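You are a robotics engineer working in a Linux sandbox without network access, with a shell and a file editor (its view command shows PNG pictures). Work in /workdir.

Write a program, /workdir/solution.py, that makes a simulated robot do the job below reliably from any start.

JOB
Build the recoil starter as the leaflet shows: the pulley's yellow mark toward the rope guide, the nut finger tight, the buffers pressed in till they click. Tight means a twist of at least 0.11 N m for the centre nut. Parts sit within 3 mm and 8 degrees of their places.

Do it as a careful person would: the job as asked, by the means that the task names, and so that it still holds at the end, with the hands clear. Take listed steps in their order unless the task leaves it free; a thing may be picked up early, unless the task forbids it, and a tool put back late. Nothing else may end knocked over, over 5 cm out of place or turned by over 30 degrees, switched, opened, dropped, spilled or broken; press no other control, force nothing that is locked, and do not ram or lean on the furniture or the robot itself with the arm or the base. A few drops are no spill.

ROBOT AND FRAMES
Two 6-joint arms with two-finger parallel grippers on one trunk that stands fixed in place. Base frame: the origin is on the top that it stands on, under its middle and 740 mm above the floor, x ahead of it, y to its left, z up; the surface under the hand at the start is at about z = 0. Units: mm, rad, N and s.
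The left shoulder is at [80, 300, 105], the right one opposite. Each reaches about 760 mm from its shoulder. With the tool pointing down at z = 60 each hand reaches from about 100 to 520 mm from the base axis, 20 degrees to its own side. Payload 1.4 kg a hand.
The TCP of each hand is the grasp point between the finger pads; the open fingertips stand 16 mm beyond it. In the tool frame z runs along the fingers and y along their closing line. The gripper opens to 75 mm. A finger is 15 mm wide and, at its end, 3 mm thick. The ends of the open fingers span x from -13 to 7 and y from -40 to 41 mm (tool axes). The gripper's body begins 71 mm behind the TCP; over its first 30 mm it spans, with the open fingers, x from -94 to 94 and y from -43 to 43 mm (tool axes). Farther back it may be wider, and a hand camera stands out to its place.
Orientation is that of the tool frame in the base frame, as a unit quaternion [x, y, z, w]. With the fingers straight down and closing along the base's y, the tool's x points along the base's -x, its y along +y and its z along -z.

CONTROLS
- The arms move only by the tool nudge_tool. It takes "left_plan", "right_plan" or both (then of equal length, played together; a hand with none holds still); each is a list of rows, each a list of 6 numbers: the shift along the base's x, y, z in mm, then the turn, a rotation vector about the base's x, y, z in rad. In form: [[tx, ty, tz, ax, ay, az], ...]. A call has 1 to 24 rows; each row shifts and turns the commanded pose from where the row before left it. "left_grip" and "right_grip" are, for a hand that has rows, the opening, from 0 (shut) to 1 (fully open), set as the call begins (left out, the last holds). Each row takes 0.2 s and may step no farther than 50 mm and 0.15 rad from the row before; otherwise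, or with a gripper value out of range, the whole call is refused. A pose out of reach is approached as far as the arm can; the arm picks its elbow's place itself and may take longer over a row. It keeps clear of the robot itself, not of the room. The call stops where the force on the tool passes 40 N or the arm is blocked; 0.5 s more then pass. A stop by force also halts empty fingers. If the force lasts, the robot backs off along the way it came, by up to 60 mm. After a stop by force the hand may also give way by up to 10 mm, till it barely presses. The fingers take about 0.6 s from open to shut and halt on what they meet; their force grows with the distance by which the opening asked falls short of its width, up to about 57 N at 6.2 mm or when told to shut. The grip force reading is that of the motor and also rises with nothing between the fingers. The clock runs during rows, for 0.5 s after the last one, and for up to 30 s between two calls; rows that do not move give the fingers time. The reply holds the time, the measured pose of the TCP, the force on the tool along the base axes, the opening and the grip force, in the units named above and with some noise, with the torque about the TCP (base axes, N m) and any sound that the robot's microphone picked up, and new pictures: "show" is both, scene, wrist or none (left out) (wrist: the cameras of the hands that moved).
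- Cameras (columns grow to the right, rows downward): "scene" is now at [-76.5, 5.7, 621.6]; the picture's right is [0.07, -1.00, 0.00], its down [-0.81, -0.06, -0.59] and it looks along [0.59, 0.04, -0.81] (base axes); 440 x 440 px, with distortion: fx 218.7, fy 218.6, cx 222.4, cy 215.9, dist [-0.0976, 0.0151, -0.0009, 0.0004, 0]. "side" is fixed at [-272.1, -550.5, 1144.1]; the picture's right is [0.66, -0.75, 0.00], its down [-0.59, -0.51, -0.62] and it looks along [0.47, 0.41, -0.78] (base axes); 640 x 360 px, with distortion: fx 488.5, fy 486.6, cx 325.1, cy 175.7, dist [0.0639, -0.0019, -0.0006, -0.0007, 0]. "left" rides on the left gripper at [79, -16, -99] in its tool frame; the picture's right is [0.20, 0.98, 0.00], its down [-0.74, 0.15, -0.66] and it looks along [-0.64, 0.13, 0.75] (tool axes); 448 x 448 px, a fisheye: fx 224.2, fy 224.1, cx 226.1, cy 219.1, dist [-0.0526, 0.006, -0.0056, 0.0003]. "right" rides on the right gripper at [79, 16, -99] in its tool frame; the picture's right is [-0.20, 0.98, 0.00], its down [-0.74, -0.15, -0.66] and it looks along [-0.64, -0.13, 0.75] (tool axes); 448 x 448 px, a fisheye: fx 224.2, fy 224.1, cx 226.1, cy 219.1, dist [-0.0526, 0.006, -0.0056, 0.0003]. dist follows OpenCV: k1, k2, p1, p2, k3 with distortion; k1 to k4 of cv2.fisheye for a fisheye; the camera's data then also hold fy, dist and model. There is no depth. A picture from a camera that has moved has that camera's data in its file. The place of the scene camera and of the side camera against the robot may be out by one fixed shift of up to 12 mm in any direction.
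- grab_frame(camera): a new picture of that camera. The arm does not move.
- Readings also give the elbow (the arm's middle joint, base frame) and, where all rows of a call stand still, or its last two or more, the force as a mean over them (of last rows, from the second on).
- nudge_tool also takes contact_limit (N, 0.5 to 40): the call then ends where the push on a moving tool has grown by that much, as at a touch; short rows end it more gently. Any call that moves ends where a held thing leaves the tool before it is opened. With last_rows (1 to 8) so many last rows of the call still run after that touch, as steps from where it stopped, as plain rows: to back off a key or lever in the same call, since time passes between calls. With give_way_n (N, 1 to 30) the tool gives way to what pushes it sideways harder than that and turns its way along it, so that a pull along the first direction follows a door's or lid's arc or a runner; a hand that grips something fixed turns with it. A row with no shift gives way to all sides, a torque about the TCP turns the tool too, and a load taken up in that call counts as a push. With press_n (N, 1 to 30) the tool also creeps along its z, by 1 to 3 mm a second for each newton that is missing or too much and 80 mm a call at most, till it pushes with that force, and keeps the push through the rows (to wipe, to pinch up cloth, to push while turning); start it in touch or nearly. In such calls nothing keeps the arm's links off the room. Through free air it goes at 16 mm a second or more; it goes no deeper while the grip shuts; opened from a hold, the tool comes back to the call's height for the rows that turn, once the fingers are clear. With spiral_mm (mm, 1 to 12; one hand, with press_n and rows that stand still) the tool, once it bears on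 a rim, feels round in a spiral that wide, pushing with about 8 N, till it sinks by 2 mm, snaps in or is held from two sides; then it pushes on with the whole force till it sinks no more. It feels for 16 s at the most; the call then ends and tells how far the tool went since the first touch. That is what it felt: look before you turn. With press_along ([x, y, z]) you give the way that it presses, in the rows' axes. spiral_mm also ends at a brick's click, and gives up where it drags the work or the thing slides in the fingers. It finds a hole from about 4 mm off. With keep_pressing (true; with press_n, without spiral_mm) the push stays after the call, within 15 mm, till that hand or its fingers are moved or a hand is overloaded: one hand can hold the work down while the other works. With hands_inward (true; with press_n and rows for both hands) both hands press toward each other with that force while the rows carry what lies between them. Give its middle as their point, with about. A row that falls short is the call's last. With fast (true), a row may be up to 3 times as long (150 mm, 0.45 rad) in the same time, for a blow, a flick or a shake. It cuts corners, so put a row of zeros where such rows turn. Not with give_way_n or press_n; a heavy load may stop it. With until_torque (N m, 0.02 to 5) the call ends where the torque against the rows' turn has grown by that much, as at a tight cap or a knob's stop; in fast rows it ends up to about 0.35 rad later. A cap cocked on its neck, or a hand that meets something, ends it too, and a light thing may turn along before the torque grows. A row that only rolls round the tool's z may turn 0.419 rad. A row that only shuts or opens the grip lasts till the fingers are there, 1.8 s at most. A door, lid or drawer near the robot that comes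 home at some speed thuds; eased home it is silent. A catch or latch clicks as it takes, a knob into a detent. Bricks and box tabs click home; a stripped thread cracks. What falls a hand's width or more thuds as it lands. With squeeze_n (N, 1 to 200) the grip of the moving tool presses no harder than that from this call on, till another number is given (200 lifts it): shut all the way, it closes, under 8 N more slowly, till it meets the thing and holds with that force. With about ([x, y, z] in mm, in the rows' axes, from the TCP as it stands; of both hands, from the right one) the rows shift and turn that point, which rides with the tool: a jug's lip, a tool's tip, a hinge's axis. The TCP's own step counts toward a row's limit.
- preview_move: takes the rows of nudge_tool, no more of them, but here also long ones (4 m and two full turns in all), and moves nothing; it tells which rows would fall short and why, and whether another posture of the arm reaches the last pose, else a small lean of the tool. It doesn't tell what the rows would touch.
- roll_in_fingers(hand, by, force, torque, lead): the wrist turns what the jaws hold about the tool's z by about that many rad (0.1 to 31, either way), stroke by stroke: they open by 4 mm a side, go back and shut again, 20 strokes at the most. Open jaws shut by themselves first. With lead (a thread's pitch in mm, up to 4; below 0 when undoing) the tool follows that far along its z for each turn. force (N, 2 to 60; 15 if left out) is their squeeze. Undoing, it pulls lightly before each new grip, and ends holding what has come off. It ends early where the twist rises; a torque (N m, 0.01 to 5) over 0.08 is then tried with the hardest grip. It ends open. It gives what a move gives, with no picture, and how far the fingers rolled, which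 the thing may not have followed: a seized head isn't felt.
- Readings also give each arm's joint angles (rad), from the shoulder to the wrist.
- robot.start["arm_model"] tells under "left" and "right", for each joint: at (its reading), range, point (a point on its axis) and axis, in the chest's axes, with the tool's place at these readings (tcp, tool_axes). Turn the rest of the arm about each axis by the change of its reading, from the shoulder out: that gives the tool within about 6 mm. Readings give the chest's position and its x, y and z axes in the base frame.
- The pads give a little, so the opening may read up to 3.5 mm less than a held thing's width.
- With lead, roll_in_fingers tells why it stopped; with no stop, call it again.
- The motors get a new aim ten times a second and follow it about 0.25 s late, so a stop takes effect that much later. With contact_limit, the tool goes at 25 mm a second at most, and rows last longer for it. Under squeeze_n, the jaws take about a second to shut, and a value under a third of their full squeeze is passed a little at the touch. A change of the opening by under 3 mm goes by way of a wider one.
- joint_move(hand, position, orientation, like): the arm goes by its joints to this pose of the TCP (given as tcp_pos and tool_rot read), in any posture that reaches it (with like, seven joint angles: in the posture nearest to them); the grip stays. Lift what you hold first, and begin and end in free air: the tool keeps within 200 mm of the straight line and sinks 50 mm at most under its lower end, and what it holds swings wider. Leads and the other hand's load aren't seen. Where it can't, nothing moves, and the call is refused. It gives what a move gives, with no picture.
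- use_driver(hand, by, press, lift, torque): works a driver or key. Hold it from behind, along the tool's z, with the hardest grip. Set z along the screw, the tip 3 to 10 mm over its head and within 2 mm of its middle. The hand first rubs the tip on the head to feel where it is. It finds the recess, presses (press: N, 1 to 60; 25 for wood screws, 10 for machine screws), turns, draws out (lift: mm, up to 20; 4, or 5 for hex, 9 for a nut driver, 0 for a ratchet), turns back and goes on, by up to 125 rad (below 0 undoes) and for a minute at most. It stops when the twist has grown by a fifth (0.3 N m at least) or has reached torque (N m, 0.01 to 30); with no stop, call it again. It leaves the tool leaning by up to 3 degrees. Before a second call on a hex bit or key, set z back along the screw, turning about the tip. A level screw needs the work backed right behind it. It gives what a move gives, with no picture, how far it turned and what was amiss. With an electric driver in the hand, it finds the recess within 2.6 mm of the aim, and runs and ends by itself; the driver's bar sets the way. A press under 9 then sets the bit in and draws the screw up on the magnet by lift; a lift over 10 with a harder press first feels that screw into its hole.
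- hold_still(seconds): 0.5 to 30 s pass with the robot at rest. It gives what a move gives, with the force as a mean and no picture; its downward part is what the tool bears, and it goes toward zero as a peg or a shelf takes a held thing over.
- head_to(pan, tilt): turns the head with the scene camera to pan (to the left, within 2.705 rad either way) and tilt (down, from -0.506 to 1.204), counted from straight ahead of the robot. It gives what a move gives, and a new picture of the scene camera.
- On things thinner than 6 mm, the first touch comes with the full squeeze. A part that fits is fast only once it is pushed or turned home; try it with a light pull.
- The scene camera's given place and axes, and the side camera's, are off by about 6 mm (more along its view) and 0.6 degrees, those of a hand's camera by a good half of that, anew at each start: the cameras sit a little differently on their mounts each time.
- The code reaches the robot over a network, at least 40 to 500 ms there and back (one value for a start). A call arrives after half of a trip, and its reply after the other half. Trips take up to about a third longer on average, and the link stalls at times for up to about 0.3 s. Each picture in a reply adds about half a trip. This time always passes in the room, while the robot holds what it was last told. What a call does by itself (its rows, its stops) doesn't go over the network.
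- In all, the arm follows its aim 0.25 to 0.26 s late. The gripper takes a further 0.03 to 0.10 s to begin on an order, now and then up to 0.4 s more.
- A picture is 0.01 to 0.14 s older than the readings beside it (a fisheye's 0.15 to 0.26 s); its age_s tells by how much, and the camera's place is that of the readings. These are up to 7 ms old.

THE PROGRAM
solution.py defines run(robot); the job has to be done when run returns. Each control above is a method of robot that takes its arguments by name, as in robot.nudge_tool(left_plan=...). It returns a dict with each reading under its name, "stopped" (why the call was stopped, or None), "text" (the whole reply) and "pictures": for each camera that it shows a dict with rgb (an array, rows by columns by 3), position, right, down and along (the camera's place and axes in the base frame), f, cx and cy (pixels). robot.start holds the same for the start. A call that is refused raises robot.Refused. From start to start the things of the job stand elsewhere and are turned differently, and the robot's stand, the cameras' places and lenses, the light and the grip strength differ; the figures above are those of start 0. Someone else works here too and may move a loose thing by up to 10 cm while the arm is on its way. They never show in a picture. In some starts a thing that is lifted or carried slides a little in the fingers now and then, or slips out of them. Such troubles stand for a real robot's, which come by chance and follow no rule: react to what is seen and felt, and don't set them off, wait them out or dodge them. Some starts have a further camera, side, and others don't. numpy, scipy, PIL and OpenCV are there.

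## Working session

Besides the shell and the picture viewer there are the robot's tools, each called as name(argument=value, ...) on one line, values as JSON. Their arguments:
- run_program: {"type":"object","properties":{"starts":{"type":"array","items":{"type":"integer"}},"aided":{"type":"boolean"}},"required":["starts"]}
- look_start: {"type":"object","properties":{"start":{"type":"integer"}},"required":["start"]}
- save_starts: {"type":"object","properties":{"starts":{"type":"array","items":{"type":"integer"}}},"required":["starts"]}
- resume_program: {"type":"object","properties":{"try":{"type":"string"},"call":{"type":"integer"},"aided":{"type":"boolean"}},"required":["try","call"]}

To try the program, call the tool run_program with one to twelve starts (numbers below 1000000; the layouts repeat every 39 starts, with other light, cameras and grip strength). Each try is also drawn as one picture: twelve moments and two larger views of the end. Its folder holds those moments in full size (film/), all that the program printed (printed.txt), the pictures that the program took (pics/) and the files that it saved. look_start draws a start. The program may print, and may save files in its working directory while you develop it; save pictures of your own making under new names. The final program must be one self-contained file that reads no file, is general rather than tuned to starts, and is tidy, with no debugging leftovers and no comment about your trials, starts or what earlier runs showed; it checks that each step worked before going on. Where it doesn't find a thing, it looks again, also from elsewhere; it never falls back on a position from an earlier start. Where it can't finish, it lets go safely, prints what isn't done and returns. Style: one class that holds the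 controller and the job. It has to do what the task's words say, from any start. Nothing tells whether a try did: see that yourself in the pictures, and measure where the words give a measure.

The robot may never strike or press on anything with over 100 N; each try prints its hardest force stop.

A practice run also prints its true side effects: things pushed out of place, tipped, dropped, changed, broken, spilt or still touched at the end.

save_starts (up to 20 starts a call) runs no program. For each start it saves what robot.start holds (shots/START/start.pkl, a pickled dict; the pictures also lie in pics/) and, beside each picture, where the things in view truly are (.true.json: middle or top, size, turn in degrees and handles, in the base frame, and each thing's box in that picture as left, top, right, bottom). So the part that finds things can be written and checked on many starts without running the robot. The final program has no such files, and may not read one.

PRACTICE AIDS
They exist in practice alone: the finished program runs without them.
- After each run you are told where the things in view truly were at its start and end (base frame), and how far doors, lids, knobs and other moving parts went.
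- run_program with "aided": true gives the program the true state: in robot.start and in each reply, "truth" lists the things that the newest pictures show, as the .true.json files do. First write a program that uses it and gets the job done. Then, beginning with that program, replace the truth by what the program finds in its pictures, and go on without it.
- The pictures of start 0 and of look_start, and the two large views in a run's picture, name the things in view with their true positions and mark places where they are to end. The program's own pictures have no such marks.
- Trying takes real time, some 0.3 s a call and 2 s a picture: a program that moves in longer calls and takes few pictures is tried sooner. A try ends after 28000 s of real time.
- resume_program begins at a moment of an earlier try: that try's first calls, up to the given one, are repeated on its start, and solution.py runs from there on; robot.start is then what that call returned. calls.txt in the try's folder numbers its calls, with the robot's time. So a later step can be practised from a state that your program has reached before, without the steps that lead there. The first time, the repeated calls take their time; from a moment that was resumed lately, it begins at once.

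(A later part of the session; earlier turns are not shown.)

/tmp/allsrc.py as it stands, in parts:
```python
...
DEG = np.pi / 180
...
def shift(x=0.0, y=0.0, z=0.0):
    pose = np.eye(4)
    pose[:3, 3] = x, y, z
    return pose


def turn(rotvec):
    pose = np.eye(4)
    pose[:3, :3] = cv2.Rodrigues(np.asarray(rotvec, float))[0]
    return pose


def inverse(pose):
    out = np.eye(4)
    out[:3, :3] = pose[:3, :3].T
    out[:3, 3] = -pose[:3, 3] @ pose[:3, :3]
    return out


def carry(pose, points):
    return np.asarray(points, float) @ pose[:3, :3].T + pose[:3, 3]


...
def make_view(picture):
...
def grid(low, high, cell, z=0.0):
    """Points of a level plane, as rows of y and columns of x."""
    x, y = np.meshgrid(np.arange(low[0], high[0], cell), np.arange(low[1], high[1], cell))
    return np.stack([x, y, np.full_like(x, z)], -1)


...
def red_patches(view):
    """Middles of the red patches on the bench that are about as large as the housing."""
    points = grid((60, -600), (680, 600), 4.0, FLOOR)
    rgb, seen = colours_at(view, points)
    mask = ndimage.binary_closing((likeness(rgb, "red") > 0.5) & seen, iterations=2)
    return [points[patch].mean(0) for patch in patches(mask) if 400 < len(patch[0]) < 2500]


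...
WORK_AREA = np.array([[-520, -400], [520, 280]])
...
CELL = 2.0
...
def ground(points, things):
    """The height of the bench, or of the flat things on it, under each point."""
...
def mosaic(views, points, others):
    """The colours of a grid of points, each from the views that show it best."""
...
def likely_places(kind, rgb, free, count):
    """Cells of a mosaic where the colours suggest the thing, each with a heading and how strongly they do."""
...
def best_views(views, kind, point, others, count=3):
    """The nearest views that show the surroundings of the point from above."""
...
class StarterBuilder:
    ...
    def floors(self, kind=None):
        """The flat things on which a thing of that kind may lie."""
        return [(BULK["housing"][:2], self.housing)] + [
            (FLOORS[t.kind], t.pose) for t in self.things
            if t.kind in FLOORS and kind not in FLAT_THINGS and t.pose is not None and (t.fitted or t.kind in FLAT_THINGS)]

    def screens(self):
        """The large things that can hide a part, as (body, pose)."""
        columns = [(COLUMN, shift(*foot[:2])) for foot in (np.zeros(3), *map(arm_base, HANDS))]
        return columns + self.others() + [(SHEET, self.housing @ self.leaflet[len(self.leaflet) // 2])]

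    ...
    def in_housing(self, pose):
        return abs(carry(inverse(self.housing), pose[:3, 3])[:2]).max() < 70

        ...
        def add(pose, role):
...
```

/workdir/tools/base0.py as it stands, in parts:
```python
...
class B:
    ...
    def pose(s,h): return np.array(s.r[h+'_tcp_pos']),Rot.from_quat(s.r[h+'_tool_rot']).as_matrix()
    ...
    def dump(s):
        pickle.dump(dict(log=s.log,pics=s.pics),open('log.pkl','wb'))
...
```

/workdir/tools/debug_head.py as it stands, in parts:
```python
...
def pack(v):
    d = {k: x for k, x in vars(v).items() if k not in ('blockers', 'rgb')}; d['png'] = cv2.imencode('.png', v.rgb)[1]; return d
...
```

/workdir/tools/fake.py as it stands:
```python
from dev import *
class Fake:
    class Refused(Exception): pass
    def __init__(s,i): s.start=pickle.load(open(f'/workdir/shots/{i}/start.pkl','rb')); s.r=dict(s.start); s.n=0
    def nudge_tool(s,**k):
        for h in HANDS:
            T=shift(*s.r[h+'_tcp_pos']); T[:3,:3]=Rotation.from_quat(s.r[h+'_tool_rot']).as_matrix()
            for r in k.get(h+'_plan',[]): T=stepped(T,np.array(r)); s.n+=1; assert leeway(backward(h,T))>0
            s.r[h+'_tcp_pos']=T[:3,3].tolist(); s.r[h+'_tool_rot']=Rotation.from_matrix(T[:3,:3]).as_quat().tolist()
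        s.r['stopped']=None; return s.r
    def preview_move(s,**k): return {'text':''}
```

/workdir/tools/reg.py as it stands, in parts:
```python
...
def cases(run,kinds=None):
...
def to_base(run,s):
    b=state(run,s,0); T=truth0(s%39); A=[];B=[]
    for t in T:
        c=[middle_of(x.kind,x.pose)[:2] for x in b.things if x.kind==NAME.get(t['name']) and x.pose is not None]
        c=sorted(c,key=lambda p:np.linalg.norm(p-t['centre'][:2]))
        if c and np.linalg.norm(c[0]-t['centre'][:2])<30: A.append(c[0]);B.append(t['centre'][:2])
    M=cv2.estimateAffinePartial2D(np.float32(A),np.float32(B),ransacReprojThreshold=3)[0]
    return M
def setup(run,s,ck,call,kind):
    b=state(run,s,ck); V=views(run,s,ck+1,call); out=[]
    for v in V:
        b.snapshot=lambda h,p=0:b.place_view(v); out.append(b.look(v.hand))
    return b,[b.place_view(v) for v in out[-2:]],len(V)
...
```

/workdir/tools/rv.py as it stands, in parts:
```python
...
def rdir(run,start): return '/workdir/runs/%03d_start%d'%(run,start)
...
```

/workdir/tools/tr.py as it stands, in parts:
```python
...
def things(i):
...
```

```bash
cd /workdir && head -c 29500 src/n_handling.py
```

```text
    def nearer_hand(self, point):
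        return min(self.hands, key=lambda hand: abs(np.linalg.norm((point - arm_base(hand))[:2]) - 250) - 40 * (hand == self.working))

    def views_of(self, point, distance, rolls=(-0.9, 0.9), hand=None):
        """Close pictures of a point from two sides."""
        hand, views = hand or self.nearer_hand(point), []
        for roll in sorted(rolls, key=lambda roll: abs(roll - posture_of(hand, self.tool(hand))[5])):
            for more, pitch in itertools.product((0, 30, 70), (0.1, 0.4, -0.3, -0.6)):
                pose = self.viewpoint(hand, point, distance + more, pitch, 0, roll)
                if clearances(self.room(hand), hand_balls(FULL_GAP), pose).min() > 14 and self.try_travel(hand, pose):
                    views.append(self.look(hand))
                    break
        return [self.place_view(view) for view in views]

    def loose(self, kind):
        return [t for t in self.things if t.kind == kind and t.pose is not None and not t.fitted]

    def fitted(self, kind):
        return [t for t in self.things if t.kind == kind and t.fitted]

    def on_shaft(self, pose):
        return np.linalg.norm(pose[:2, 3] - self.housing[:2, 3]) < 5

    def in_housing(self, pose):
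        return abs(carry(inverse(self.housing), pose[:3, 3])[:2]).max() < 70

    def lift(self, thing):
        return max(HOVER, STUD_TOP + 12 - carry(thing.pose, BODY[thing.kind].corners)[:, 2].min()) if self.on_shaft(thing.pose) else HOVER

    def locate(self, kind):
        """A loose part of that kind, just now seen from close by; the one last handled, if it can be found."""
        near, self.clue, searches = self.clue, None, 0
        for attempt in range(8):
            known = sorted(self.loose(kind), key=lambda t: (not self.in_housing(t.pose), -t.score))
            if near is None and known:
                near = middle_of(kind, known[0].pose)
            if near is None:
                if searches < 4:
                    self.search(kind, searches)
                searches += 1
                continue
            near = np.r_[near[:2], min(near[2], ground(near, self.floors()) + 20)]
            self.take_stock(self.views_of(near, 45 + 0.5 * BODY[kind].radius + 10 * (attempt % 3)), kind)
            for thing in sorted(self.loose(kind), key=lambda t: np.linalg.norm(middle_of(kind, t.pose) - near)):
                if thing.fresh and np.linalg.norm((middle_of(kind, thing.pose) - near)[:2]) < 45:
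                    DEBUG('located', kind, thing.score, middle_of(kind, thing.pose), 'tilt', tilt_of(thing.pose) / DEG, TRUE(self, kind))
                    return thing
            if len(self.loose(kind)) + len(self.fitted(kind)) < KIND[kind].count:
                self.take_stock(self.views_of(near, 140, (-1.7, 0, 1.7)), kind)
            near = None
        raise Trouble(f"no {kind} is to be found")

    def follow_hints(self, kind):
        """Looks closely at the likeliest places where distant pictures have hinted at such a part."""
        explained = [middle_of(t.kind, t.pose) for t in self.things if t.pose is not None and t.score > 1.5 * GOOD_FIT]
        for _ in range(3):
            self.hints = [hint for hint in self.hints
                          if hint.kind != kind or all(np.linalg.norm((hint.spot - spot)[:2]) > 18 for spot in explained)]
            hints = [hint for hint in self.hints if hint.kind == kind]
            if hints and not self.loose(kind):
                explained.append(max(hints, key=lambda hint: hint.score).spot)
                DEBUG('hint', kind, explained[-1], len(hints))
                self.take_stock(self.views_of(explained[-1] + 5 * Z, 70), kind)
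        self.hints = [hint for hint in self.hints if hint.kind != kind]

    def search(self, kind, attempt):
        """Looks over the whole bench again for a part; at the second attempt, also under the baffle."""
        self.follow_hints(kind)
        if attempt == 1 and kind != "baffle" and self.loose("baffle") and not self.loose(kind):
            self.clue = spot = middle_of("baffle", self.loose("baffle")[0].pose)
            with contextlib.suppress(NoWay):
                self.transfer(self.locate("baffle"), [])
            self.take_stock(self.views_of(spot, 90), kind)
        for hand in sorted(self.hands, key=lambda hand: hand != self.working):
            if not self.loose(kind):
                views = self.views_of(carry(self.housing, FLOOR * Z), 130, [attempt % 3 - 1], hand)
                self.take_stock(views + self.survey(hand, views, 7, 120 + 50 * (attempt % 2)), kind)
                self.follow_hints(kind)

    # ------------------------------------------------------------ planning

    def free_spots(self, thing):
        """Clear spots on the bench: near the thing, between the arms, and handy for each arm."""
        points = carry(self.housing, grid((-340, -250), (340, 130), 15.0, 8.0).reshape(-1, 3))
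        clear = distances(self.room(None, [thing]), points)[1:].min(0) - BODY[thing.kind].radius
        left, right = (np.linalg.norm((points - arm_base(hand))[:, :2], axis=1) for hand in HANDS)
        between, spots = np.maximum(left, right), []
        cramped = np.where(clear > 8, 3 * np.maximum(75 - clear, 0), np.inf)
        for way in (np.linalg.norm(points - thing.pose[:3, 3], axis=1), between, between, abs(left - 280), abs(right - 280)):
            best = np.argmin(way + cramped)
            if np.isfinite(cramped[best]):
                spots.append(points[best] * [1, 1, 0])
                cramped[np.linalg.norm(points - points[best], axis=1) < 50] = np.inf
        return spots

    def base(self, kind):
        return self.fitted("pulley")[0].pose if kind == "pawl" else self.housing

    def seats(self, thing):
        """The poses in which such a part is fitted, as far as no other one is there."""
        seats = [self.base(thing.kind) @ seat for seat in SEATS[thing.kind]]
        others = [t for t in self.fitted(thing.kind) + self.loose(thing.kind) if t is not thing]
        return [seat for seat in seats if all(extent(seat, t.pose, 0) > 8 for t in others)]

    def ledges(self, thing):
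        """Where a pawl can lie to be taken by its ends: on its back across a corner of the housing's plate."""
        poses = [shift(*(PLATE - 5.5) * corner, PLATE_TOP) @ turn(angle * DEG * Z) @ PAWL_ON_BACK @ shift(5, -4, -3.3)
                 for corner in CORNERS for angle in range(5, 360, 10) if thing.kind == "pawl"]
        return [self.housing @ pose for pose in poses if (abs(carry(pose, (-7, 17.3, 4))[:2]) - PLATE).max() > 3]

    def distrust(self, hand, tools):
        """What tool poses cost for being like those that have failed."""
        cost = np.zeros(tools.shape[:-2])
        for _, pose, weight, width in (failure for failure in self.failures if failure[0] == hand):
            apart = np.linalg.norm(tools[..., :3, 3] - pose[:3, 3], axis=-1)
            cost += weight * (apart < 25) * np.exp(((tools[..., :3, :3] * pose[:3, :3]).sum((-1, -2)) - 3) / width ** 2)
        return cost

    def plan(self, thing, seats, slack=0.0):
        """The best way to move a thing on, among those for which the hand has a route."""
        for _ in range(16):
            way = self.cheapest_way(thing, seats, slack)
            if (self.passable(way.hand, thing.pose @ way.grasp, HOVER, way.gaps[0])
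                    and self.passable(way.hand, way.target @ way.grasp, HOVER, way.gaps[1])):
                return way
        raise NoWay(f"the {thing.kind} cannot be reached")

    def cheapest_way(self, thing, seats, slack):
        """The first of the transfers that bring a thing to one of the seats or, with none, to another spot."""
        kind, room, turns = thing.kind, self.room(None, [thing]), symmetries(thing.kind)
        hands = self.hands
        holds = list(itertools.product(hands, GRASPS[kind]))
        in_part = np.array([turns @ grasp.pose for grasp in GRASPS[kind]])
        places, tools, costs, gaps = [], ([], []), ([], []), {}

        def add(pose, role):
            places.append((pose, role))
            lift, margin = (self.lift(thing), 0.02) if len(places) == 1 else (max(HOVER, (KIND[kind].entry + 12) * (role == "seat")), 0.05)
            for k, poses in enumerate((pose @ in_part, leaving(kind, role, pose, pose @ in_part))):
                tools[k].append(np.vstack([poses] * len(hands)))
                cost = np.vstack([strain(hand, poses, lift, self.error[hand], margin) + self.distrust(hand, poses) for hand in hands])
                cost += [[grasp.cost * (4 if role == "seat" else 1) if k else TRANSFER] for _, grasp in holds]
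                cost[[grasp.rough and (role != "bench" or not k and len(places) > 1) for _, grasp in holds]] = np.inf
                steep = tools[k][-1][..., 2, 2] < (-0.45 if kind == "pawl" or role == "seat" else -0.7)
                costs[k].append(np.where(steep & (k == 1 or role != "seat"), cost, np.inf))

        def search(goals):
            least = [np.array([cost.min(1) for cost in side]) for side in costs]
            while True:
                total, chain = cheapest_chain(*least, goals)
                steps = [(k, place, hold, costs[k][place][hold].argmin())
                         for source, hold, target in chain for k, place in enumerate((source, target))]
                unchecked = [step for step in steps if step not in gaps]
                if not unchecked:
                    return total, steps
                for k, place, hold, way in unchecked:
                    cost, gaps[k, place, hold, way] = crowding(room, tools[k][place][hold, way], holds[hold][1].width,
                                                               k, slack * (place == 0))
                    costs[k][place][hold, way] += cost
                    least[k][place, hold] = costs[k][place][hold].min()

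        thing.pose = settled(kind, thing.pose, self.floors(kind))
        add(thing.pose, "bench")
        for role, poses in (("seat", seats), ("ledge", seats and self.ledges(thing))):
            for pose in poses:
                add(pose, role)
        goals = range(1, len(seats) + 1)
        total, steps = search(goals) if seats else (np.inf, [])
        if total > (len(steps) + 1) * TRANSFER * 0.8:
            for spot, rest in itertools.product(self.free_spots(thing), KIND[kind].stands):
                for yaw in headings(kind, rest, 30 * DEG):
                    add(resting(kind, rest, yaw, spot), "bench")
            total, steps = search(goals or [k for k, (pose, _) in enumerate(places) if extent(pose, thing.pose, 0) > 40 + BODY[kind].radius])
        DEBUG('plan', kind, round(total, 1), [(holds[h][0][0], int(p), places[p][1][0], int(h) % len(in_part), (posture_of(holds[h][0], tools[k][p][h, w])[3:] / DEG).round().astype(int).tolist(), gaps[k, p, h, w]) for k, p, h, w in steps])
        if total > 100:
            raise NoWay(f"there is no way to take the {kind}")
        (_, _, hold, way), (_, place, _, other_way) = steps[:2]
        hand, grasp = holds[hold]
        spin = turns[other_way] @ inverse(turns[way])
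        return SimpleNamespace(hand=hand, grasp=turns[way] @ grasp.pose, width=grasp.width, rough=grasp.rough,
                               gaps=[gaps[step] for step in steps[:2]],
                               target=tools[1][place][hold, other_way] @ inverse(turns[way] @ grasp.pose),
                               rest=places[place][0] @ spin, role=places[place][1], base=self.base(kind))

    # ------------------------------------------------------------ handling

    def others(self, *without):
        """What can hide a part in a close picture."""
        return [(body, self.housing) for body in (HOUSING, SHAFT, RING)] + [
            (BODY[t.kind], t.pose) for t in self.things if t.fitted and not any(t is other for other in without)]

    def grip(self, thing, way):
        """Takes hold of a thing. Gives the pose in which a last look has shown it."""
        hand, body = way.hand, BODY[thing.kind]
        self.travel(hand, shift(z=HOVER) @ thing.pose @ way.grasp, way.gaps[0])
        view = self.look(hand)
        from_above = unit(view.pose[:3, 3] - thing.pose[:3, 3])[2] > 0.4
        doubt = spread(2, 2, 0.3, 0.3, 0.3, 2) if from_above else spread(1, 1, 0.8, 0.3, 0.3, 1)
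        seen = max((fit(body, shift(x, y) @ thing.pose, [view], doubt, (5, 4, 3, 2, 1.5), self.others(thing), thing.pose)
                    for x, y in [(0, 0), *2 * np.array(CORNERS)]), key=lambda f: f.score)
        DEBUG('hover', seen.score, seen.count, step_between(thing.pose, seen.pose) / UNITS)
        if seen.score < 0.5 * thing.score:
            raise Trouble(f"the {thing.kind} is no longer in its place")
        self.descend(hand, seen.pose @ way.grasp, (15, 8), np.clip((way.gaps[0] - way.width) / 7, 0.7, 2))
        self.descend(hand, seen.pose @ way.grasp, (0,), 2.5)
        in_tool = inverse(self.tool(hand)) @ seen.pose
        self.set_gap(hand, 0, squeeze_n=SQUEEZE)
        DEBUG('gripped', self.gap(hand), self.reply[hand + '_grip_force'], step_between(inverse(way.grasp), in_tool) / UNITS)
        in_tool[1, 3] = inverse(way.grasp)[1, 3]
        if not max(way.width * (not way.rough) - 4.5, 1) < self.gap(hand) < way.width + 2 + 2 * way.rough:
            self.let_go(hand, way.gaps[0])
            raise Trouble(f"the fingers have missed the {thing.kind}")
        self.held = SimpleNamespace(part=thing, hand=hand, pose=in_tool, gap=self.gap(hand), width=way.width)
        return seen.pose

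    def swing(self, hand, pose, grasp, angle, **options):
        """Takes the tool round the axis of a part that stands in that pose."""
        angles = np.linspace(0, angle, int(abs(angle) / 0.14) + 2)[1:]
        return self.send(hand, [self.to_read(hand, pose @ turn(a * Z) @ grasp) for a in angles], **options)

    def twist(self, thing, seat):
        """Turns a part, without lifting it, till it stands as the seat does."""
        way = self.plan(thing, [seat])
        if way.role != "seat":
            raise NoWay(f"there is no way to turn the {thing.kind}")
        pose = self.grip(thing, way)
        angle = step_between(thing.pose, seat)[5]
        self.swing(way.hand, pose, way.grasp, angle)
        self.move_with_pawls(thing, thing.pose @ turn(angle * Z))
        self.let_go(way.hand, way.gaps[1])
        self.look(way.hand)

    def rise(self, hand, height):
        self.move(hand, within_reach(hand, posture_of(hand, shift(z=height) @ self.tool(hand)), 0.01, self.error[hand]), stride=10)

    def let_go(self, hand, gap):
        self.held = None
        self.set_gap(hand, gap)
        self.rise(hand, HOVER)

    def check_hold(self):
        """Looks how the part lies in the fingers."""
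        held = self.held
        view = self.look(held.hand)
        in_tool = SimpleNamespace(**vars(view))
        back = inverse(view.tool)
        in_tool.pose, in_tool.blockers = back @ view.pose, [(body, back @ pose) for body, pose in view.blockers]
        seen = fit_in_hand(held.part.kind, held.pose, in_tool, [(body, back @ pose) for body, pose in self.others(held.part)])
        DEBUG('in hand', seen.score, seen.count, step_between(held.pose, seen.pose) / UNITS, 'gap', self.gap(held.hand))
        held.pose = seen.pose
        return view

    def set_down(self, way):
        """Lays the held part on the bench or, with more care, on a ledge."""
        hand, thing = way.hand, self.held.part
        goal = way.target @ inverse(self.held.pose)
        self.travel(hand, shift(z=HOVER) @ goal)
        if way.role == "ledge":
            goal = self.check_hold().drift @ way.target @ inverse(self.held.pose)
            self.descend(hand, goal, (12, 4), 0.8)
        else:
            self.descend(hand, goal, (6,), 4)
        self.move(hand, shift(z=self.lower(hand, goal, 0)) @ goal)
        self.let_go(hand, way.gaps[1])
        thing.pose, self.clue = way.rest, middle_of(thing.kind, way.rest)

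    def put_away(self):
        """After a step that has failed: lays a held part down where it came from or on a free spot, and lifts the hand."""
        held = self.held
        if not held or self.gap(held.hand) < 1:
            if held:
                held.part.pose = None
            if self.working:
                self.let_go(self.working, max(self.gap(self.working), 24))
            return
        hand, thing = held.hand, held.part
        poses = [thing.pose] * (not self.in_housing(thing.pose))
        poses += [resting(thing.kind, thing.pose - shift(*thing.pose[:3, 3]) + np.eye(4), yaw, spot)
                  for spot in self.free_spots(thing) for yaw in np.arange(0, 360, 30) * DEG]
        if self.in_housing(self.tool(hand)):
            self.rise(hand, max(TRAVEL_HEIGHT - self.tool(hand)[2, 3], 0))
        for pose in poses:
            tool = pose @ inverse(held.pose)
            cost, gap = crowding(self.room(None, [thing]), shift(z=2) @ tool, held.width, True)
            if np.isfinite(cost + strain(hand, tool, HOVER, self.error[hand], 0.01)):
                self.set_down(SimpleNamespace(hand=hand, role="bench", target=pose, rest=pose, gaps=(gap, gap)))
                return
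        raise NoWay(f"there is no place to lay down the {thing.kind}")

    def insert(self, way):
        """Lowers the held part into its seat, trying beside it where it is held up, and lets go of it there."""
        hand, thing = way.hand, self.held.part
        kind, height = thing.kind, KIND[thing.kind].entry
        self.travel(hand, shift(z=height + 16) @ way.target @ inverse(self.held.pose))
        tried, clicks = 0, self.clicks
        for _ in FEELERS:
            if tried % 2 == 0:
                target = self.check_hold().drift @ self.base(kind) @ inverse(way.base) @ way.target
            goal = shift(*FEELERS[tried]) @ target @ inverse(self.held.pose)
            self.descend(hand, goal, (height + 7, height + 2.5), 0.6)
            reached = self.lower(hand, goal, 0 if kind == "pawl" else -3)
            DEBUG('insert', kind, *FEELERS[tried], reached)
            home = reached < 2.5
            if kind == "buffer" and reached < 5:
                for push in (13, 18, 24, 32):
                    if self.clicks == clicks:
                        self.move(hand, shift(z=reached - push) @ goal, stride=4)
                reached = -self.lag(hand, goal)[2]
                home = self.clicks > clicks or (reached < 2.5 and tried > 1)
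                DEBUG('pressed', reached, self.clicks - clicks)
            self.move(hand, shift(z=reached + (1 if home else 12)) @ goal, stride=6)
            if home:
                thing.pose = self.base(kind) @ inverse(way.base) @ way.rest
                self.clue = middle_of(kind, thing.pose)
                self.let_go(hand, way.gaps[1])
                return
            tried, height = (tried + 1) * (reached > height - 5), reached
        raise Trouble(f"the {kind} does not go into its place")

    def wrench_way(self, nut):
        """The grasp with which the nut can be turned farthest, and the headings of the nut between which that is."""
        room, yaws, options = self.room(None, [nut]), np.arange(0, 720, 5) * DEG, []
        for hand, grasp in itertools.product(self.hands, GRASPS["nut"][:len(SLANTS)]):
            tools = np.array([self.housing @ SEATS["nut"][0] @ turn(yaw * Z) @ grasp.pose for yaw in yaws])
            easy = strain(hand, tools, HOVER, self.error[hand], 0.1) < 0.9
            easy &= self.joints(hand, tools)[:, 3] < PITCH_LIMIT
            easy[easy] = [clearances(room, hand_balls(26), tool).min() > 1 for tool in tools[easy]]
            for (run,) in patches(easy)[:1]:
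                options.append((grasp.cost * 5 - min((np.ptp(yaws[run]) - INCH) // FLAT, 3) - 0.3 * (hand == self.working),
                                SimpleNamespace(hand=hand, grasp=grasp.pose, width=grasp.width, rough=False, gaps=(26, 26), span=yaws[run[[0, -1]]])))
        DEBUG('wrench', sorted((round(float(c), 2), w.hand, int(np.ptp(w.span) / DEG)) for c, w in options)[:2])
        return min(options, key=lambda option: option[0])[1]

    def twisting(self, hand):
        """The mean torque against a clockwise turn."""
        readings = []
        for _ in range(3):
            self.send(hand, [])
            readings.append(self.reply[hand + "_torque"][2])
        return np.mean(readings)

    def tighten(self, nut):
        """Runs the nut down its thread, stroke by stroke, and inches on from where it binds till it is tight."""
        way = self.wrench_way(nut)
        hand, (end, start) = way.hand, way.span
        flats = heading(nut.pose[:, 0]) - heading(self.housing[:, 0])
        yaw, height = start - (start - flats) % FLAT, min(middle_of("nut", nut.pose)[2] - 6 - NUT_SEAT, THREAD)
        nut.pose = self.housing @ shift(z=NUT_SEAT + max(height, 0)) @ turn(yaw * Z)
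        axis = shift(*(self.grip(nut, way) - nut.pose)[:2, 3]) @ self.housing
        self.held, frictions, binding = None, [], False

        def standing(press=0.0):
            return axis @ shift(z=NUT_SEAT + max(height, 0) - press) @ turn(yaw * Z)

        while height > -0.5 * THREAD:
            if yaw - end < INCH:
                self.move(hand, standing() @ way.grasp, gap=way.gaps[0], rest=2)
                back = (start - yaw) // FLAT * FLAT
                self.swing(hand, standing(), way.grasp, back)
                yaw += back
                self.trim(hand, self.lag(hand, standing() @ way.grasp))
                self.move(hand, standing() @ way.grasp, gap=0, rest=5)
            if self.gap(hand) < 10:
                raise Trouble("the fingers have lost the nut")
            turned, guard = (-INCH, {}) if binding else (end - yaw, {"until_torque": TIGHT})
            stopped = self.swing(hand, standing(3), way.grasp, turned, squeeze_n=200, **guard)
            if stopped:
                now = heading((inverse(axis) @ self.tool(hand) @ inverse(way.grasp))[:, 0])
                turned = wrapped(now - yaw - turned / 2) + turned / 2
            yaw, height = yaw + turned, height + LEAD * min(turned, -0.3) / (2 * np.pi)
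            torque = self.twisting(hand) if binding else self.reply[hand + "_torque"][2]
            twist = torque - np.median(frictions or [0.04])
            DEBUG('stroke', stopped, turned / DEG, height, 'gap', self.gap(hand), twist, self.reply[hand + '_wrist_force'], self.lag(hand, standing() @ way.grasp) / UNITS)
            if binding and twist > TIGHT - 0.02:
                self.move(hand, self.tool(hand))
                self.let_go(hand, way.gaps[1])
                nut.pose, self.tight = standing(), True
                return
            if not (binding or stopped):
                frictions.append(torque)
            binding = bool(stopped) or twist > 0.3 * TIGHT
        raise Trouble("the nut does not get tight")
```

```bash
cd /workdir && cat tools/reg.py tools/rv.py tools/tr.py; cat mains/full.py; ls tools data; du -sh runs
```

```text
# ./py tools/reg.py kinds runs... : replays each 'located' look against the truth
from rv import *
import re, dev, functools
from tr import things as truth0
dev._LOG[0]=open('/workdir/v/log.txt','w')
def cases(run,kinds=None):
    for d in sorted(glob.glob('/workdir/runs/%03d_start*'%run)):
        s=int(d.split('start')[-1]); ck=None
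        for l in open(d+'/log.txt'):
            m=re.match(r'\[c(\d+) p\d+ t\d+\] +(\S+) ?(\S*)',l)
            if m and m[2]=='CK': ck=int(m[1])
            if m and m[2]=='located' and ck is not None:
                if not kinds or m[3] in kinds: yield run,s,ck,int(m[1]),m[3]
                ck=None
@functools.lru_cache(None)
def to_base(run,s):
    b=state(run,s,0); T=truth0(s%39); A=[];B=[]
    for t in T:
        c=[middle_of(x.kind,x.pose)[:2] for x in b.things if x.kind==NAME.get(t['name']) and x.pose is not None]
        c=sorted(c,key=lambda p:np.linalg.norm(p-t['centre'][:2]))
        if c and np.linalg.norm(c[0]-t['centre'][:2])<30: A.append(c[0]);B.append(t['centre'][:2])
    M=cv2.estimateAffinePartial2D(np.float32(A),np.float32(B),ransacReprojThreshold=3)[0]
    return M
def setup(run,s,ck,call,kind):
    b=state(run,s,ck); V=views(run,s,ck+1,call); out=[]
    for v in V:
        b.snapshot=lambda h,p=0:b.place_view(v); out.append(b.look(v.hand))
    return b,[b.place_view(v) for v in out[-2:]],len(V)
def error(run,s,kind,pose,truth):
    M=to_base(run,s); p=middle_of(kind,pose); p=np.r_[M@np.r_[p[:2],1],p[2]]
    T=sorted([t for t in truth if NAME.get(t['name'])==kind],key=lambda t:np.linalg.norm(p-t['centre']))
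    if not T: return None
    t=T[0]; ti=tilt_of(pose)/DEG; tt=t['tilt']
    if KIND[kind].reversible: ti,tt=min(ti,180-ti),min(tt,180-tt)
    dy=wrapped(heading(pose[:,0])+heading(M[:,0])-t['yaw']*DEG,2*np.pi/KIND[kind].order)/DEG if tt<10 and KIND[kind].order<24 else 0
    return np.r_[p-t['centre'],ti-tt,dy]
def one(c):
    run,s,ck,call,kind=c
    try: b,V,n=setup(*c)
    except Exception as e: return c,None,repr(e)
    if not V: return c,None,'noviews'
    t0=time.process_time(); b.take_stock(V,kind); dt=time.process_time()-t0
    aim=carry(V[-1].tool,50*Z); L=sorted([t for t in b.loose(kind) if t.fresh],key=lambda t:np.linalg.norm(t.pose[:2,3]-aim[:2]))
    if not L: return c,None,'lost'
    e=error(run,s,kind,L[0].pose,sum([v.truth or [] for v in V],[]))
    return c,e,'%.2f %s %.0fs'%(L[0].score,'in' if b.in_housing(L[0].pose) else '',dt)
if __name__=='__main__':
    import multiprocessing as mp
    C=[c for r in sys.argv[2:] for c in cases(int(r),None if sys.argv[1]=='all' else sys.argv[1].split(','))]; n=0
    with mp.Pool(2) as P:
        for c,e,txt in P.imap(one,C):
            bad=e is None or np.linalg.norm(e[:3])>4 or abs(e[3])>4 or abs(e[4])>4; n+=bad
            if bad or os.environ.get('ALL'): print(*c,None if e is None else e.round(1),txt,flush=True)
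    print(n,'bad of',len(C))
from dev import *
from PIL import Image
def rdir(run,start): return '/workdir/runs/%03d_start%d'%(run,start)
def views(run,start,lo=0,hi=10**9):
    d=rdir(run,start); out=[]; f=open(d+'/views.pkl','rb')
    files=sorted([p for p in glob.glob(d+'/pics/*.png') if '_left' in p or '_right' in p],key=lambda p:int(os.path.basename(p).split('_')[0]))
    while True:
        try: out.append(SimpleNamespace(**pickle.load(f)))
        except EOFError: break
    files=files[len(files)-len(out):]; out=[v for v in out if lo<=v.call<=hi]
    for v in out:
        v.rgb=np.array(Image.open(files[v.n]).convert('RGB')); del v.png
        v.blockers=[(FINGER[s],v.tool@shift(y=s*v.gap/2)) for s in(-1,1)]
    return out
def state(run,start,call=None):
    fs=sorted(glob.glob(rdir(run,start)+'/ck_*'),key=lambda p:int(p.split('ck_')[1].split('_')[0]))
    if call is not None: fs=[p for p in fs if int(p.split('ck_')[1].split('_')[0])<=call] or fs[:1]
    from fake import Fake
    b=StarterBuilder(Fake(start%39)); vars(b).update(pickle.load(open(fs[-1],'rb'))['state'])
    for h in HANDS: b.robot.r[h+'_tcp_pos']=b.command[h][:3,3]+b.bias[h]; b.robot.r[h+'_tool_rot']=Rotation.from_matrix(b.command[h][:3,:3]).as_quat()
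    for t in b.things: vars(t).setdefault("merit",0)
    b.hands=b.hands or list(HANDS); b.robot.r["text"]=""; b.reply=b.robot.r; return b
import json, pickle, numpy as np
def things(i):
    T={}
    for c in ['scene','left','right','side']:
        try:
            for t in json.load(open(f'/workdir/shots/{i}/pics/000_{c}.true.json'))['things']:
                T[(t['name'],tuple(t.get('centre',())))]=t
        except FileNotFoundError: pass
    return [T[k] for k in sorted(T)]

def run(robot):
    R, b, resumed = begin(robot)
    if resumed: b.prepare = lambda: None
    try: b.run()
    except Exception: print(traceback.format_exc()[-700:]); DEBUG(traceback.format_exc())
    DEBUG('END', [(t.kind, t.fitted) for t in b.things if not t.fitted], 'cpu', time.process_time())
data:
ba0.pkl
cal0.pkl
h0.pkl
h117.pkl
h39.pkl
h78.pkl
m0.pkl
pool.pkl
pool2.pkl
s0a.pkl
s0b.pkl
s0log.pkl
src_ctx5
src_perch
src_run34
sv0.pkl
sv1.pkl
sv12.pkl
sv16.pkl
sv2.pkl
sv21.pkl
sv26.pkl
sv27.pkl
sv3.pkl
sv31.pkl
sv33.pkl
sv6.pkl
x0.pkl

tools:
at.py
ba1.py
ba2.py
ba3.py
ba4.py
base0.py
cam.py
close.py
crops.py
debug_head.py
dev.py
dims.py
ed.py
fake.py
feas.py
fing.py
hv.py
ih.py
match.py
meas.py
pool1.py
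pool2.py
pool3.py
pre.py
recal.py
recal2.py
reg.py
replay.py
rv.py
sv.py
tr.py
why.py
1.9G	runs
```

```bash
cd /workdir && cat > /tmp/k.py <<'E'
from dev import *
from tr import things
P={}
for i in range(39):
    T=things(i); h=[t for t in T if 'housing' in t['name']][0]
    H=shift(*h['centre'][:2])@turn(h['yaw']*DEG*Z)
    for t in T:
        if 'centre' in t: P.setdefault(t['name'],[]).append(carry(inverse(H),t['centre']))
for k,v in P.items():
    v=np.array(v); print('%-28s'%k,len(v),v.min(0).round(),v.max(0).round())
print(np.array(P['centre nut']).round().astype(int).tolist())
E
./py /tmp/k.py; cat tools/debug_head.py | head -90
```

```text
import pickle, time, traceback, glob, os
np.set_printoptions(precision=2, suppress=True, linewidth=200)
UNITS = np.array([1, 1, 1, DEG, DEG, DEG])
CALLS = [0, 0, 0.0]
_LOG = [None]
NAME={'spring cassette':'cassette','spring cover disc':'disc','rope pulley':'pulley','pawl':'pawl','friction bush':'bush','pawl retainer':'retainer','centre nut':'nut','rope guide':'guide','air baffle':'baffle','corner buffer':'buffer','shim board':'shim board','starter parts board':'parts board'}
def DEBUG(*a):
    if _LOG[0] is None:
        print(*a)
    else:
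        print('[c%d p%d t%.0f]' % tuple(CALLS), *[('%.2f' % x if isinstance(x, float) else x) for x in a], file=_LOG[0], flush=True)
class Spy:
    def __init__(s, robot):
        s.r = robot; s.start = robot.start; s.Refused = robot.Refused; s.last_truth = robot.start.get('truth'); _LOG[0] = open('log.txt', 'w'); s.raw = open('raw.txt', 'w')
    def __getattr__(s, name):
        def f(**k):
            o = getattr(s.r, name)(**k); CALLS[0] += 1; CALLS[1] += len(o.get('pictures') or {}); CALLS[2] = o.get('time_s', CALLS[2])
            s.last_truth = o.get('truth')
            print('#', CALLS[0], name, {a: (np.round(np.sum(b, 0), 2).tolist(), len(b)) if 'plan' in a else b for a, b in k.items()}, file=s.raw); print(o.get('text'), file=s.raw, flush=True)
            return o
        return f
def pack(v):
    d = {k: x for k, x in vars(v).items() if k not in ('blockers', 'rgb')}; d['png'] = cv2.imencode('.png', v.rgb)[1]; return d
def unpack(d):
    v = SimpleNamespace(**d); v.rgb = cv2.imdecode(v.png, 1); del v.png
    v.blockers = [(FINGER[side], v.tool @ shift(y=side * v.gap / 2)) for side in (-1, 1)]; return v
def CK(b, tag=''):
    state = {k: x for k, x in vars(b).items() if k not in ('robot', 'reply', 'snapshot', 'views', 'prepare')}
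    pickle.dump(dict(state=state, calls=list(CALLS)), open('ck_%d_%.1f.pkl' % (CALLS[0], CALLS[2]), 'wb'))
    return 'CK %s cpu %.0f' % (tag, time.process_time())
def begin(robot):
    """A spied builder; on a resumed run, with the state of the newest checkpoint of that moment."""
    R = Spy(robot); t = robot.start['time_s']; b = StarterBuilder(R)
    if t > 0:
        import base64, zlib; f = min(SAVED, key=lambda k: abs(k - t)); S = pickle.loads(zlib.decompress(base64.b64decode(SAVED[f])))
        vars(b).update(S['state']); CALLS[:] = S['calls']; DEBUG('resumed', f)
    snap = b.snapshot
    def snapshot(h, *a):
        v = snap(h, *a); v.truth = R.last_truth; v.call = CALLS[0]
        with open('views.pkl', 'ab') as o:
            d = pack(v); d['png'] = cv2.imencode('.webp', v.rgb, [cv2.IMWRITE_WEBP_QUALITY, 101])[1] if 0 else None
            d.update(n=len(R.shots), housing=b.housing); pickle.dump(d, o)
        R.shots.append(v); return v
    R.shots = []; b.snapshot = snapshot
    return R, b, t > 0
def TRUE(b, kind):
    return [(t['centre'], t['yaw'], t['tilt']) for t in (getattr(b.robot, 'last_truth', None) or []) if NAME.get(t['name']) == kind]
def SURVEY(b, V):
    pickle.dump(dict(views=[pack(v) for v in V], state={k: x for k, x in vars(b).items() if k not in ('robot', 'reply', 'snapshot', 'prepare')}), open('survey.pkl', 'wb'))
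    return 'survey saved'Traceback (most recent call last):
  File "/tmp/k.py", line 5, in <module>
    T=things(i); h=[t for t in T if 'housing' in t['name']][0]
                   ~~~~~~~~~~~~~~~~~~~~~~~~~~~~~~~~~~~~~~~~^^^
IndexError: list index out of range
```

```bash
cd /workdir && ./py -c "
from tr import things
print([t['name'] for t in things(0)])"; cat tools/feas.py | head -50
```

```text
['air baffle', 'centre nut', 'corner buffer', 'corner buffer', 'corner buffer', 'corner buffer', 'friction bush', 'pawl', 'pawl', 'pawl retainer', 'rope guide', 'rope pulley', 'shim board', 'spring cassette', 'spring cover disc', 'starter parts board']
"""./py tools/feas.py [starts]: plans the whole job on true layouts, with a fake robot"""
from rv import *
from tr import things
from fake import Fake
import dev
def layout(i):
    R=Fake(i); R.r['text']=''; b=StarterBuilder(R); b.reply=R.r
    for h in HANDS: b.park(h,0); b.park(h)
    p=red_patches(make_view(R.start['pictures']['scene']))[0]
    T=things(i); b.housing=shift(*p[:2])@turn((-90 if i!=16 else -90)*DEG*Z)
    for f in glob.glob(f'/workdir/runs/03[4-9]_start{i}/survey.pkl')+glob.glob(f'/workdir/runs/0[4-9]?_start{i}/survey.pkl'): b.housing=pickle.load(open(f,'rb'))['state']['housing']
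    b.leaflet=b.leaflet[1:4]; b.hands=list(HANDS)
    for t in T:
        k=NAME.get(t['name'])
        if not k: continue
        x=next((x for x in b.things if x.kind==k and x.pose is None),None)
        if x is None: continue
        ti,y=t['tilt'],t['yaw']*DEG
        if ti<45: pose=turn(y*Z)
        elif ti>135: pose=turn(y*Z)@UPSIDE_DOWN
        elif k=='pawl': pose=PAWL_ON_BACK; pose=turn((y+np.pi-heading(pose[:,1]))*Z)@pose
        elif k=='nut': pose=KIND[k].rests[1]; pose=turn((y-heading(pose[:,1]))*Z)@pose
        else: pose=turn(y*Z)@ON_SIDE
        pose=pose.copy(); pose[:3,3]=0; pose[:3,3]=np.array(t['centre'])-middle_of(k,pose); x.pose=pose; x.score=.8
    return b
def play(i,kinds=None):
    b=layout(i); out=[]
    for k in SEATS:
        for t in b.loose(k):
            n=0; t0=time.time(); hs=''; worst=0; at=middle_of(k,t.pose)[:2].round().astype(int).tolist()
            try:
                while not kinds or k in kinds:
                    seats=b.seats(t); way=b.plan(t,seats,float(os.environ.get("SL",0))); n+=1; hs+=way.hand[0]
                    b.travel(way.hand,shift(z=HOVER)@t.pose@way.grasp,way.gaps[0])
                    b.held=SimpleNamespace(part=t,hand=way.hand,pose=inverse(way.grasp),gap=0,width=way.width); b.reply[way.hand+'_finger_gap']=way.width
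                    b.travel(way.hand,shift(z=KIND[k].entry+16 if way.role=='seat' else HOVER)@way.target@way.grasp)
                    b.held=None; t.pose=way.rest
                    if way.role=='seat': break
                    if n>5: raise Trouble('loop')
                if n>1+(k=='pawl'): out.append(f'{k}:{hs}')
            except Trouble as e:
                b.held=None; out.append(f'**{k}{at}:{hs}:{e}**')
            t.pose=None; t.pose=b.seats(t)[0]; t.fitted=True
    return out
if __name__=='__main__':
    dev._LOG[0]=open('v/log.txt','w'); K=os.environ.get('K')
    for i in map(int,sys.argv[1:]) if sys.argv[1:] else range(39):
        t=time.time(); DEBUG('START',i); o=play(i,K and K.split(',')); print(i,'%.0fs'%(time.time()-t),*o,flush=True)
```

```bash
cd /workdir && cat > /tmp/k.py <<'E'
from dev import *
from tr import things
from fake import Fake
P={}
for i in range(39):
    if i==16: continue
    T=things(i); p=red_patches(make_view(Fake(i).start['pictures']['scene']))[0]
    H=shift(*p[:2])@turn(-90*DEG*Z)
    for t in T:
        if 'centre' in t: P.setdefault(t['name'],[]).append(carry(inverse(H),t['centre']))
for k,v in P.items():
    v=np.array(v); print('%-28s'%k,len(v),v.min(0).round(),v.max(0).round())
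print(np.array(P['centre nut']).round().astype(int).tolist())
E
./py /tmp/k.py
```

```text
air baffle                   38 [171.   4.   8.] [368. 186.  13.]
centre nut                   37 [ -44. -206.    6.] [381. 166.  24.]
corner buffer                152 [-191. -313.    9.] [429. 204.  18.]
friction bush                36 [ -32. -218.    5.] [361. 177.  23.]
pawl                         75 [-173. -319.    4.] [429. 177.   4.]
pawl retainer                38 [-415. -300.    6.] [111. 141.   6.]
rope guide                   38 [-334. -191.    9.] [193. 156.   9.]
rope pulley                  38 [-379. -211.   13.] [ -9. 202.  13.]
shim board                   15 [-223.  -98.    9.] [-141.   58.    9.]
spring cassette              38 [-386. -258.    6.] [ 39. 188.   6.]
spring cover disc            38 [-223. -199.   19.] [-62.  58.  19.]
starter parts board          21 [ 208. -124.   12.] [271. -58.  12.]
starter leaflet              7 [-65. 277. 133.] [ 68. 303. 133.]
base gasket                  23 [488.  90.  19.] [515. 112.  19.]
copper head gasket           1 [602. 104.  19.] [602. 104.  19.]
cylinder head                1 [567.  -1.  11.] [567.  -1.  11.]
gasket board                 9 [536.  97.   9.] [560. 112.   9.]
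cylinder barrel              3 [ 460. -102.   30.] [471. -91.  30.]
[[367, 23, 6], [18, 97, 6], [12, -123, 6], [381, -2, 6], [-44, -106, 6], [131, -167, 6], [80, 98, 6], [273, -10, 6], [148, 76, 6], [231, 26, 6], [279, 28, 6], [132, -147, 6], [33, -185, 7], [246, -158, 6], [82, 151, 6], [119, 2, 6], [175, 166, 6], [90, -101, 6], [66, -206, 6], [163, -195, 6], [226, 134, 6], [16, -175, 6], [112, 59, 6], [292, 150, 9], [339, 0, 6], [249, 33, 17], [37, -101, 6], [225, 93, 6], [294, 63, 10], [314, 57, 8], [107, -103, 7], [101, -160, 6], [-17, -93, 6], [309, 66, 10], [299, 90, 6], [165, -69, 24], [109, 62, 6]]
```

```bash
cd /workdir && grep -h clutter runs/040_start*/log.txt | awk '$NF<0.2' | cut -c1-100; ./py -c "
from tr import things
S=set()
for i in range(39):
  for t in things(i):
    if t['name'] not in S and any(w in t['name'] for w in ('barrel','head','gasket','piston')): S.add(t['name']); print(i,t)
"; ALL=1 ./py tools/reg.py nut 33 35 36 37 38 39 40
```

```text
[c139 p30 t231] clutter [-106.22  -40.18] [67.88 42.43] 0.00
[c139 p30 t231] clutter [ 271.14 -412.9 ] [42.43 59.4 ] 0.00
[c139 p30 t231] clutter [ 261.67 -460.81] [24. 54.] 0.00
[c139 p30 t231] clutter [ -51.31 -253.73] [25.46 25.46] 0.00
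[c133 p29 t200] clutter [629.81 402.98] [108.  96.] 0.00
[c133 p29 t200] clutter [ 254.25 -638.68] [80.61 80.61] 0.00
[c133 p29 t200] clutter [-102.91 -223.58] [41.6  69.89] 0.00
[c137 p30 t197] clutter [172.65 637.91] [190.52  68.47] 0.00
[c137 p30 t197] clutter [-152.02 -354.98] [21.21 25.46] 0.00
[c143 p33 t230] clutter [179.12 634.33] [ 60. 186.] 0.00
[c130 p29 t240] clutter [ 639.85 -476.1 ] [72. 96.] 0.00
[c130 p29 t240] clutter [ -49.53 -300.62] [33.6 80.4] 0.00
[c130 p29 t240] clutter [-107.85 -258.88] [16.97 16.97] 0.00
[c136 p29 t246] clutter [-100.34 -344.22] [67.88 50.91] 0.00
[c136 p29 t246] clutter [ 273.02 -459.93] [33.94 42.43] 0.00
[c136 p29 t246] clutter [-113.41    9.65] [21.21 29.7 ] 0.00
[c136 p29 t246] clutter [ -90.54 -413.11] [25.46 25.46] 0.00
[c135 p29 t235] clutter [ 272.19 -537.36] [ 76.37 101.82] 0.00
[c135 p29 t235] clutter [ -87.95 -345.13] [29.7  38.18] 0.00
[c133 p29 t203] clutter [660.15 641.96] [67.88 42.43] 0.00
[c133 p29 t203] clutter [451.57 697.13] [29.7  33.94] 0.00
[c133 p29 t203] clutter [ 286.75 -357.64] [16.97 16.97] 0.00
[c99 p22 t122] clutter [ 276.38 -134.33] [84. 78.] 0.00
[c99 p22 t122] clutter [184.66 881.43] [50.91 72.12] 0.00
[c140 p32 t210] clutter [160.24 636.33] [114.  60.] 0.00
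[c140 p32 t210] clutter [ 193.3  -453.97] [33.94 38.18] 0.00
[c140 p32 t210] clutter [-125.44 -348.18] [25.46 29.7 ] 0.00
[c133 p29 t220] clutter [645.24 402.13] [117.97  68.82] 0.00
[c133 p29 t220] clutter [-113.     33.11] [103.55  55.3 ] 0.00
[c133 p29 t220] clutter [ 283.21 -634.62] [30. 84.] 0.00
[c133 p29 t220] clutter [ -75.33 -203.63] [46.67 42.43] 0.00
[c133 p29 t220] clutter [ 239.75 -639.42] [29.7  33.94] 0.00
[c133 p29 t220] clutter [-103.06 -313.33] [21.21 21.21] 0.00
2 {'name': 'base gasket', 'centre': [450.0, -460.0, 19.0], 'size': [60.0, 59.0, 1.0], 'yaw': -90.0, 'tilt': 0, 'foot_top_z': [18.0, 19.0], 'box': [520, 275, 562, 308]}
3 {'name': 'copper head gasket', 'centre': [450.0, -250.0, 19.0], 'size': [58.0, 58.0, 1.0], 'yaw': -90.0, 'tilt': 0, 'foot_top_z': [18.0, 19.0], 'box': [532, 316, 583, 353]}
3 {'name': 'cylinder head', 'centre': [345.0, -215.0, 11.0], 'size': [76.0, 59.0, 22.0], 'yaw': -90.0, 'tilt': 0, 'foot_top_z': [0.0, 22.0], 'box': [483, 332, 524, 363]}
10 {'name': 'gasket board', 'centre': [400.0, -405.0, 9.0], 'size': [180.0, 90.0, 18.0], 'yaw': -90.0, 'tilt': 0, 'foot_top_z': [0.0, 18.0], 'box': [517, 319, 597, 366]}
16 {'name': 'cylinder barrel', 'centre': [624.0, -476.0, 30.0], 'size': [80.0, 59.0, 60.0], 'yaw': -45.0, 'tilt': 0, 'foot_top_z': [0.0, 60.0], 'box': [263, 59, 276, 79]}
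33 4 452 457 nut [ 0.7 -0.6  0.1  1.1  0.2] 0.41  3s
33 4 475 480 nut [ 0.5 -0.9 -0.6  0.2 -0.5] 0.58 in 2s
33 4 558 563 nut [-0.3 -0.7  0.2  0.2 -0.2] 0.49 in 2s
40 0 656 667 nut [ 0.2  1.1 -1.3  0.7 -0. ] 0.49  1s
40 0 692 705 nut [103.8 -96.   45.9  -0.3   0. ] 0.37 in 5s
40 0 716 724 nut [105.  -96.6  36.9  -2.9   0. ] 0.46 in 2s
40 0 726 734 nut [103.9 -95.8  35.5  -0.    0. ] 0.44 in 2s
40 0 736 745 nut [ 80.  -74.8  39.6  -0.1   0. ] 0.41 in 2s
40 0 761 769 nut [ 81.7 -73.2  33.9  -2.    0. ] 0.42 in 2s
40 1 1122 1130 nut [-0.   0.2  1.  16.9  3.5] 0.47  5s
40 1 1156 1164 nut [-0.5  0.4 -0.6  0.2  1.4] 0.52 in 3s
40 1 1244 1253 nut [-0.5 -0.6  0.1  0.2 -4.3] 0.47 in 3s
40 12 885 941 nut None lost
40 12 1219 1256 nut [129.9  27.4  39.7  -0.    0. ] 0.39 in 2s
40 13 684 692 nut [114.  259.5  34.8  89.9 -24.8] 0.47 in 2s
40 13 694 702 nut [114.7 260.6  35.3  89.4   9.6] 0.46 in 2s
40 13 704 712 nut [114.8 259.9  35.2  90.   -2.4] 0.45 in 2s
40 13 714 723 nut [114.2 259.8  35.2  90.  -10.8] 0.43 in 2s
40 13 725 733 nut [113.9 259.2  35.1  90.   -6.8] 0.47 in 2s
40 21 694 703 nut None 0.23  2s
40 21 711 720 nut None 0.23  2s
40 21 728 737 nut None 0.26  2s
40 21 745 754 nut None 0.22  2s
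40 27 870 878 nut [193.8  29.9  35.1  76.8   0. ] 0.40 in 2s
40 27 880 898 nut [193.2  31.8  45.8  76.6   0. ] 0.39 in 2s
40 27 900 908 nut [247.1  48.3  46.   77.    0. ] 0.38 in 2s
40 27 919 932 nut [256.7  21.1  46.7  77.    0. ] 0.31 in 3s
40 27 934 942 nut [258.8  19.9  38.8  75.5   0. ] 0.43 in 3s
40 31 873 948 nut [-142.5 -151.2   -0.7   65.8    0. ] 0.55  1s
40 31 988 1017 nut [-50.6 -31.7  15.6  -0.    0. ] 0.47 in 2s
40 31 1019 1045 nut [-54.9 -32.6  24.2  -0.2   0. ] 0.37 in 2s
40 31 1047 1107 nut [-72.1 -28.   14.4  -1.6   0. ] 0.51 in 3s
40 31 1123 1136 nut [-49.   34.6  20.6  -0.    0. ] 0.40 in 4s
28 bad of 33
```

```bash
cd /workdir && cat > tools/nutset.py <<'E'
from reg import *
def files(run,s):
    return sorted([p for p in glob.glob(rdir(run,s)+'/pics/*.png') if '_left' in p or '_right' in p],key=lambda p:int(os.path.basename(p).split('_')[0]))
def one2(c):
    run,s,ck,call,kind=c
    try: b,V,n=setup(*c)
    except Exception as e: return []
    if not V: return []
    T=[t for v in V for t in (v.truth or []) if t['name']=='centre nut']
    M=np.vstack([to_base(run,s),[0,0,1]]); tp=None
    if T: tp=np.r_[(np.linalg.inv(M)@np.r_[T[-1]['centre'][:2],1])[:2],T[-1]['centre'][2]]
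    points=carry(b.housing,grid(*WORK_AREA,CELL)); points[...,2]=ground(points,b.floors()); S=b.screens()
    rgb=mosaic(V,points+7*Z,S); out=[]
    spots=[(points[cell],a) for cell,yaw,a in likely_places('nut',rgb,1,4)]
    if tp is not None and not any(np.linalg.norm((p-tp)[:2])<10 for p,a in spots): spots.append((tp-6*Z,0))
    for spot,a in spots:
        ch=best_views(V,'nut',spot+6*Z,S)
        if ch:
            true=tp is not None and np.linalg.norm((spot-tp)[:2])<10
            if true: spot=np.r_[spot[:2],tp[2]-6] if tp[2]>60 else spot
            out.append(dict(c=c,spot=spot,a=a,true=true,tp=tp,T=T[-1] if T else None,views=[pack(v) for v in ch],inh=b.in_housing(shift(*spot)),d=[np.linalg.norm(v.pose[:3,3]-spot) for v in ch]))
    return out
if __name__=='__main__':
    import multiprocessing as mp
    C=[c for r in (33,40) for c in cases(r)]; rng=np.random.default_rng(0); D=[]
    with mp.Pool(2) as P:
        for o in P.imap(one2,C): D+=[x for x in o if x['true'] or rng.random()<(.45 if x['c'][4]=='nut' else .1)]
    print(len(C),len(D),sum(x['true'] for x in D))
    pickle.dump(D,open('/tmp/nutset.pkl','wb'))
E
time ./py tools/nutset.py; ls -la /tmp/nutset.pkl
```

```text
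288 250 122
-rw-r--r-- 1 agent agent 99884615 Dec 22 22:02 /tmp/nutset.pkl
real	1m48.947s
user	3m23.450s
sys	0m2.632s
```

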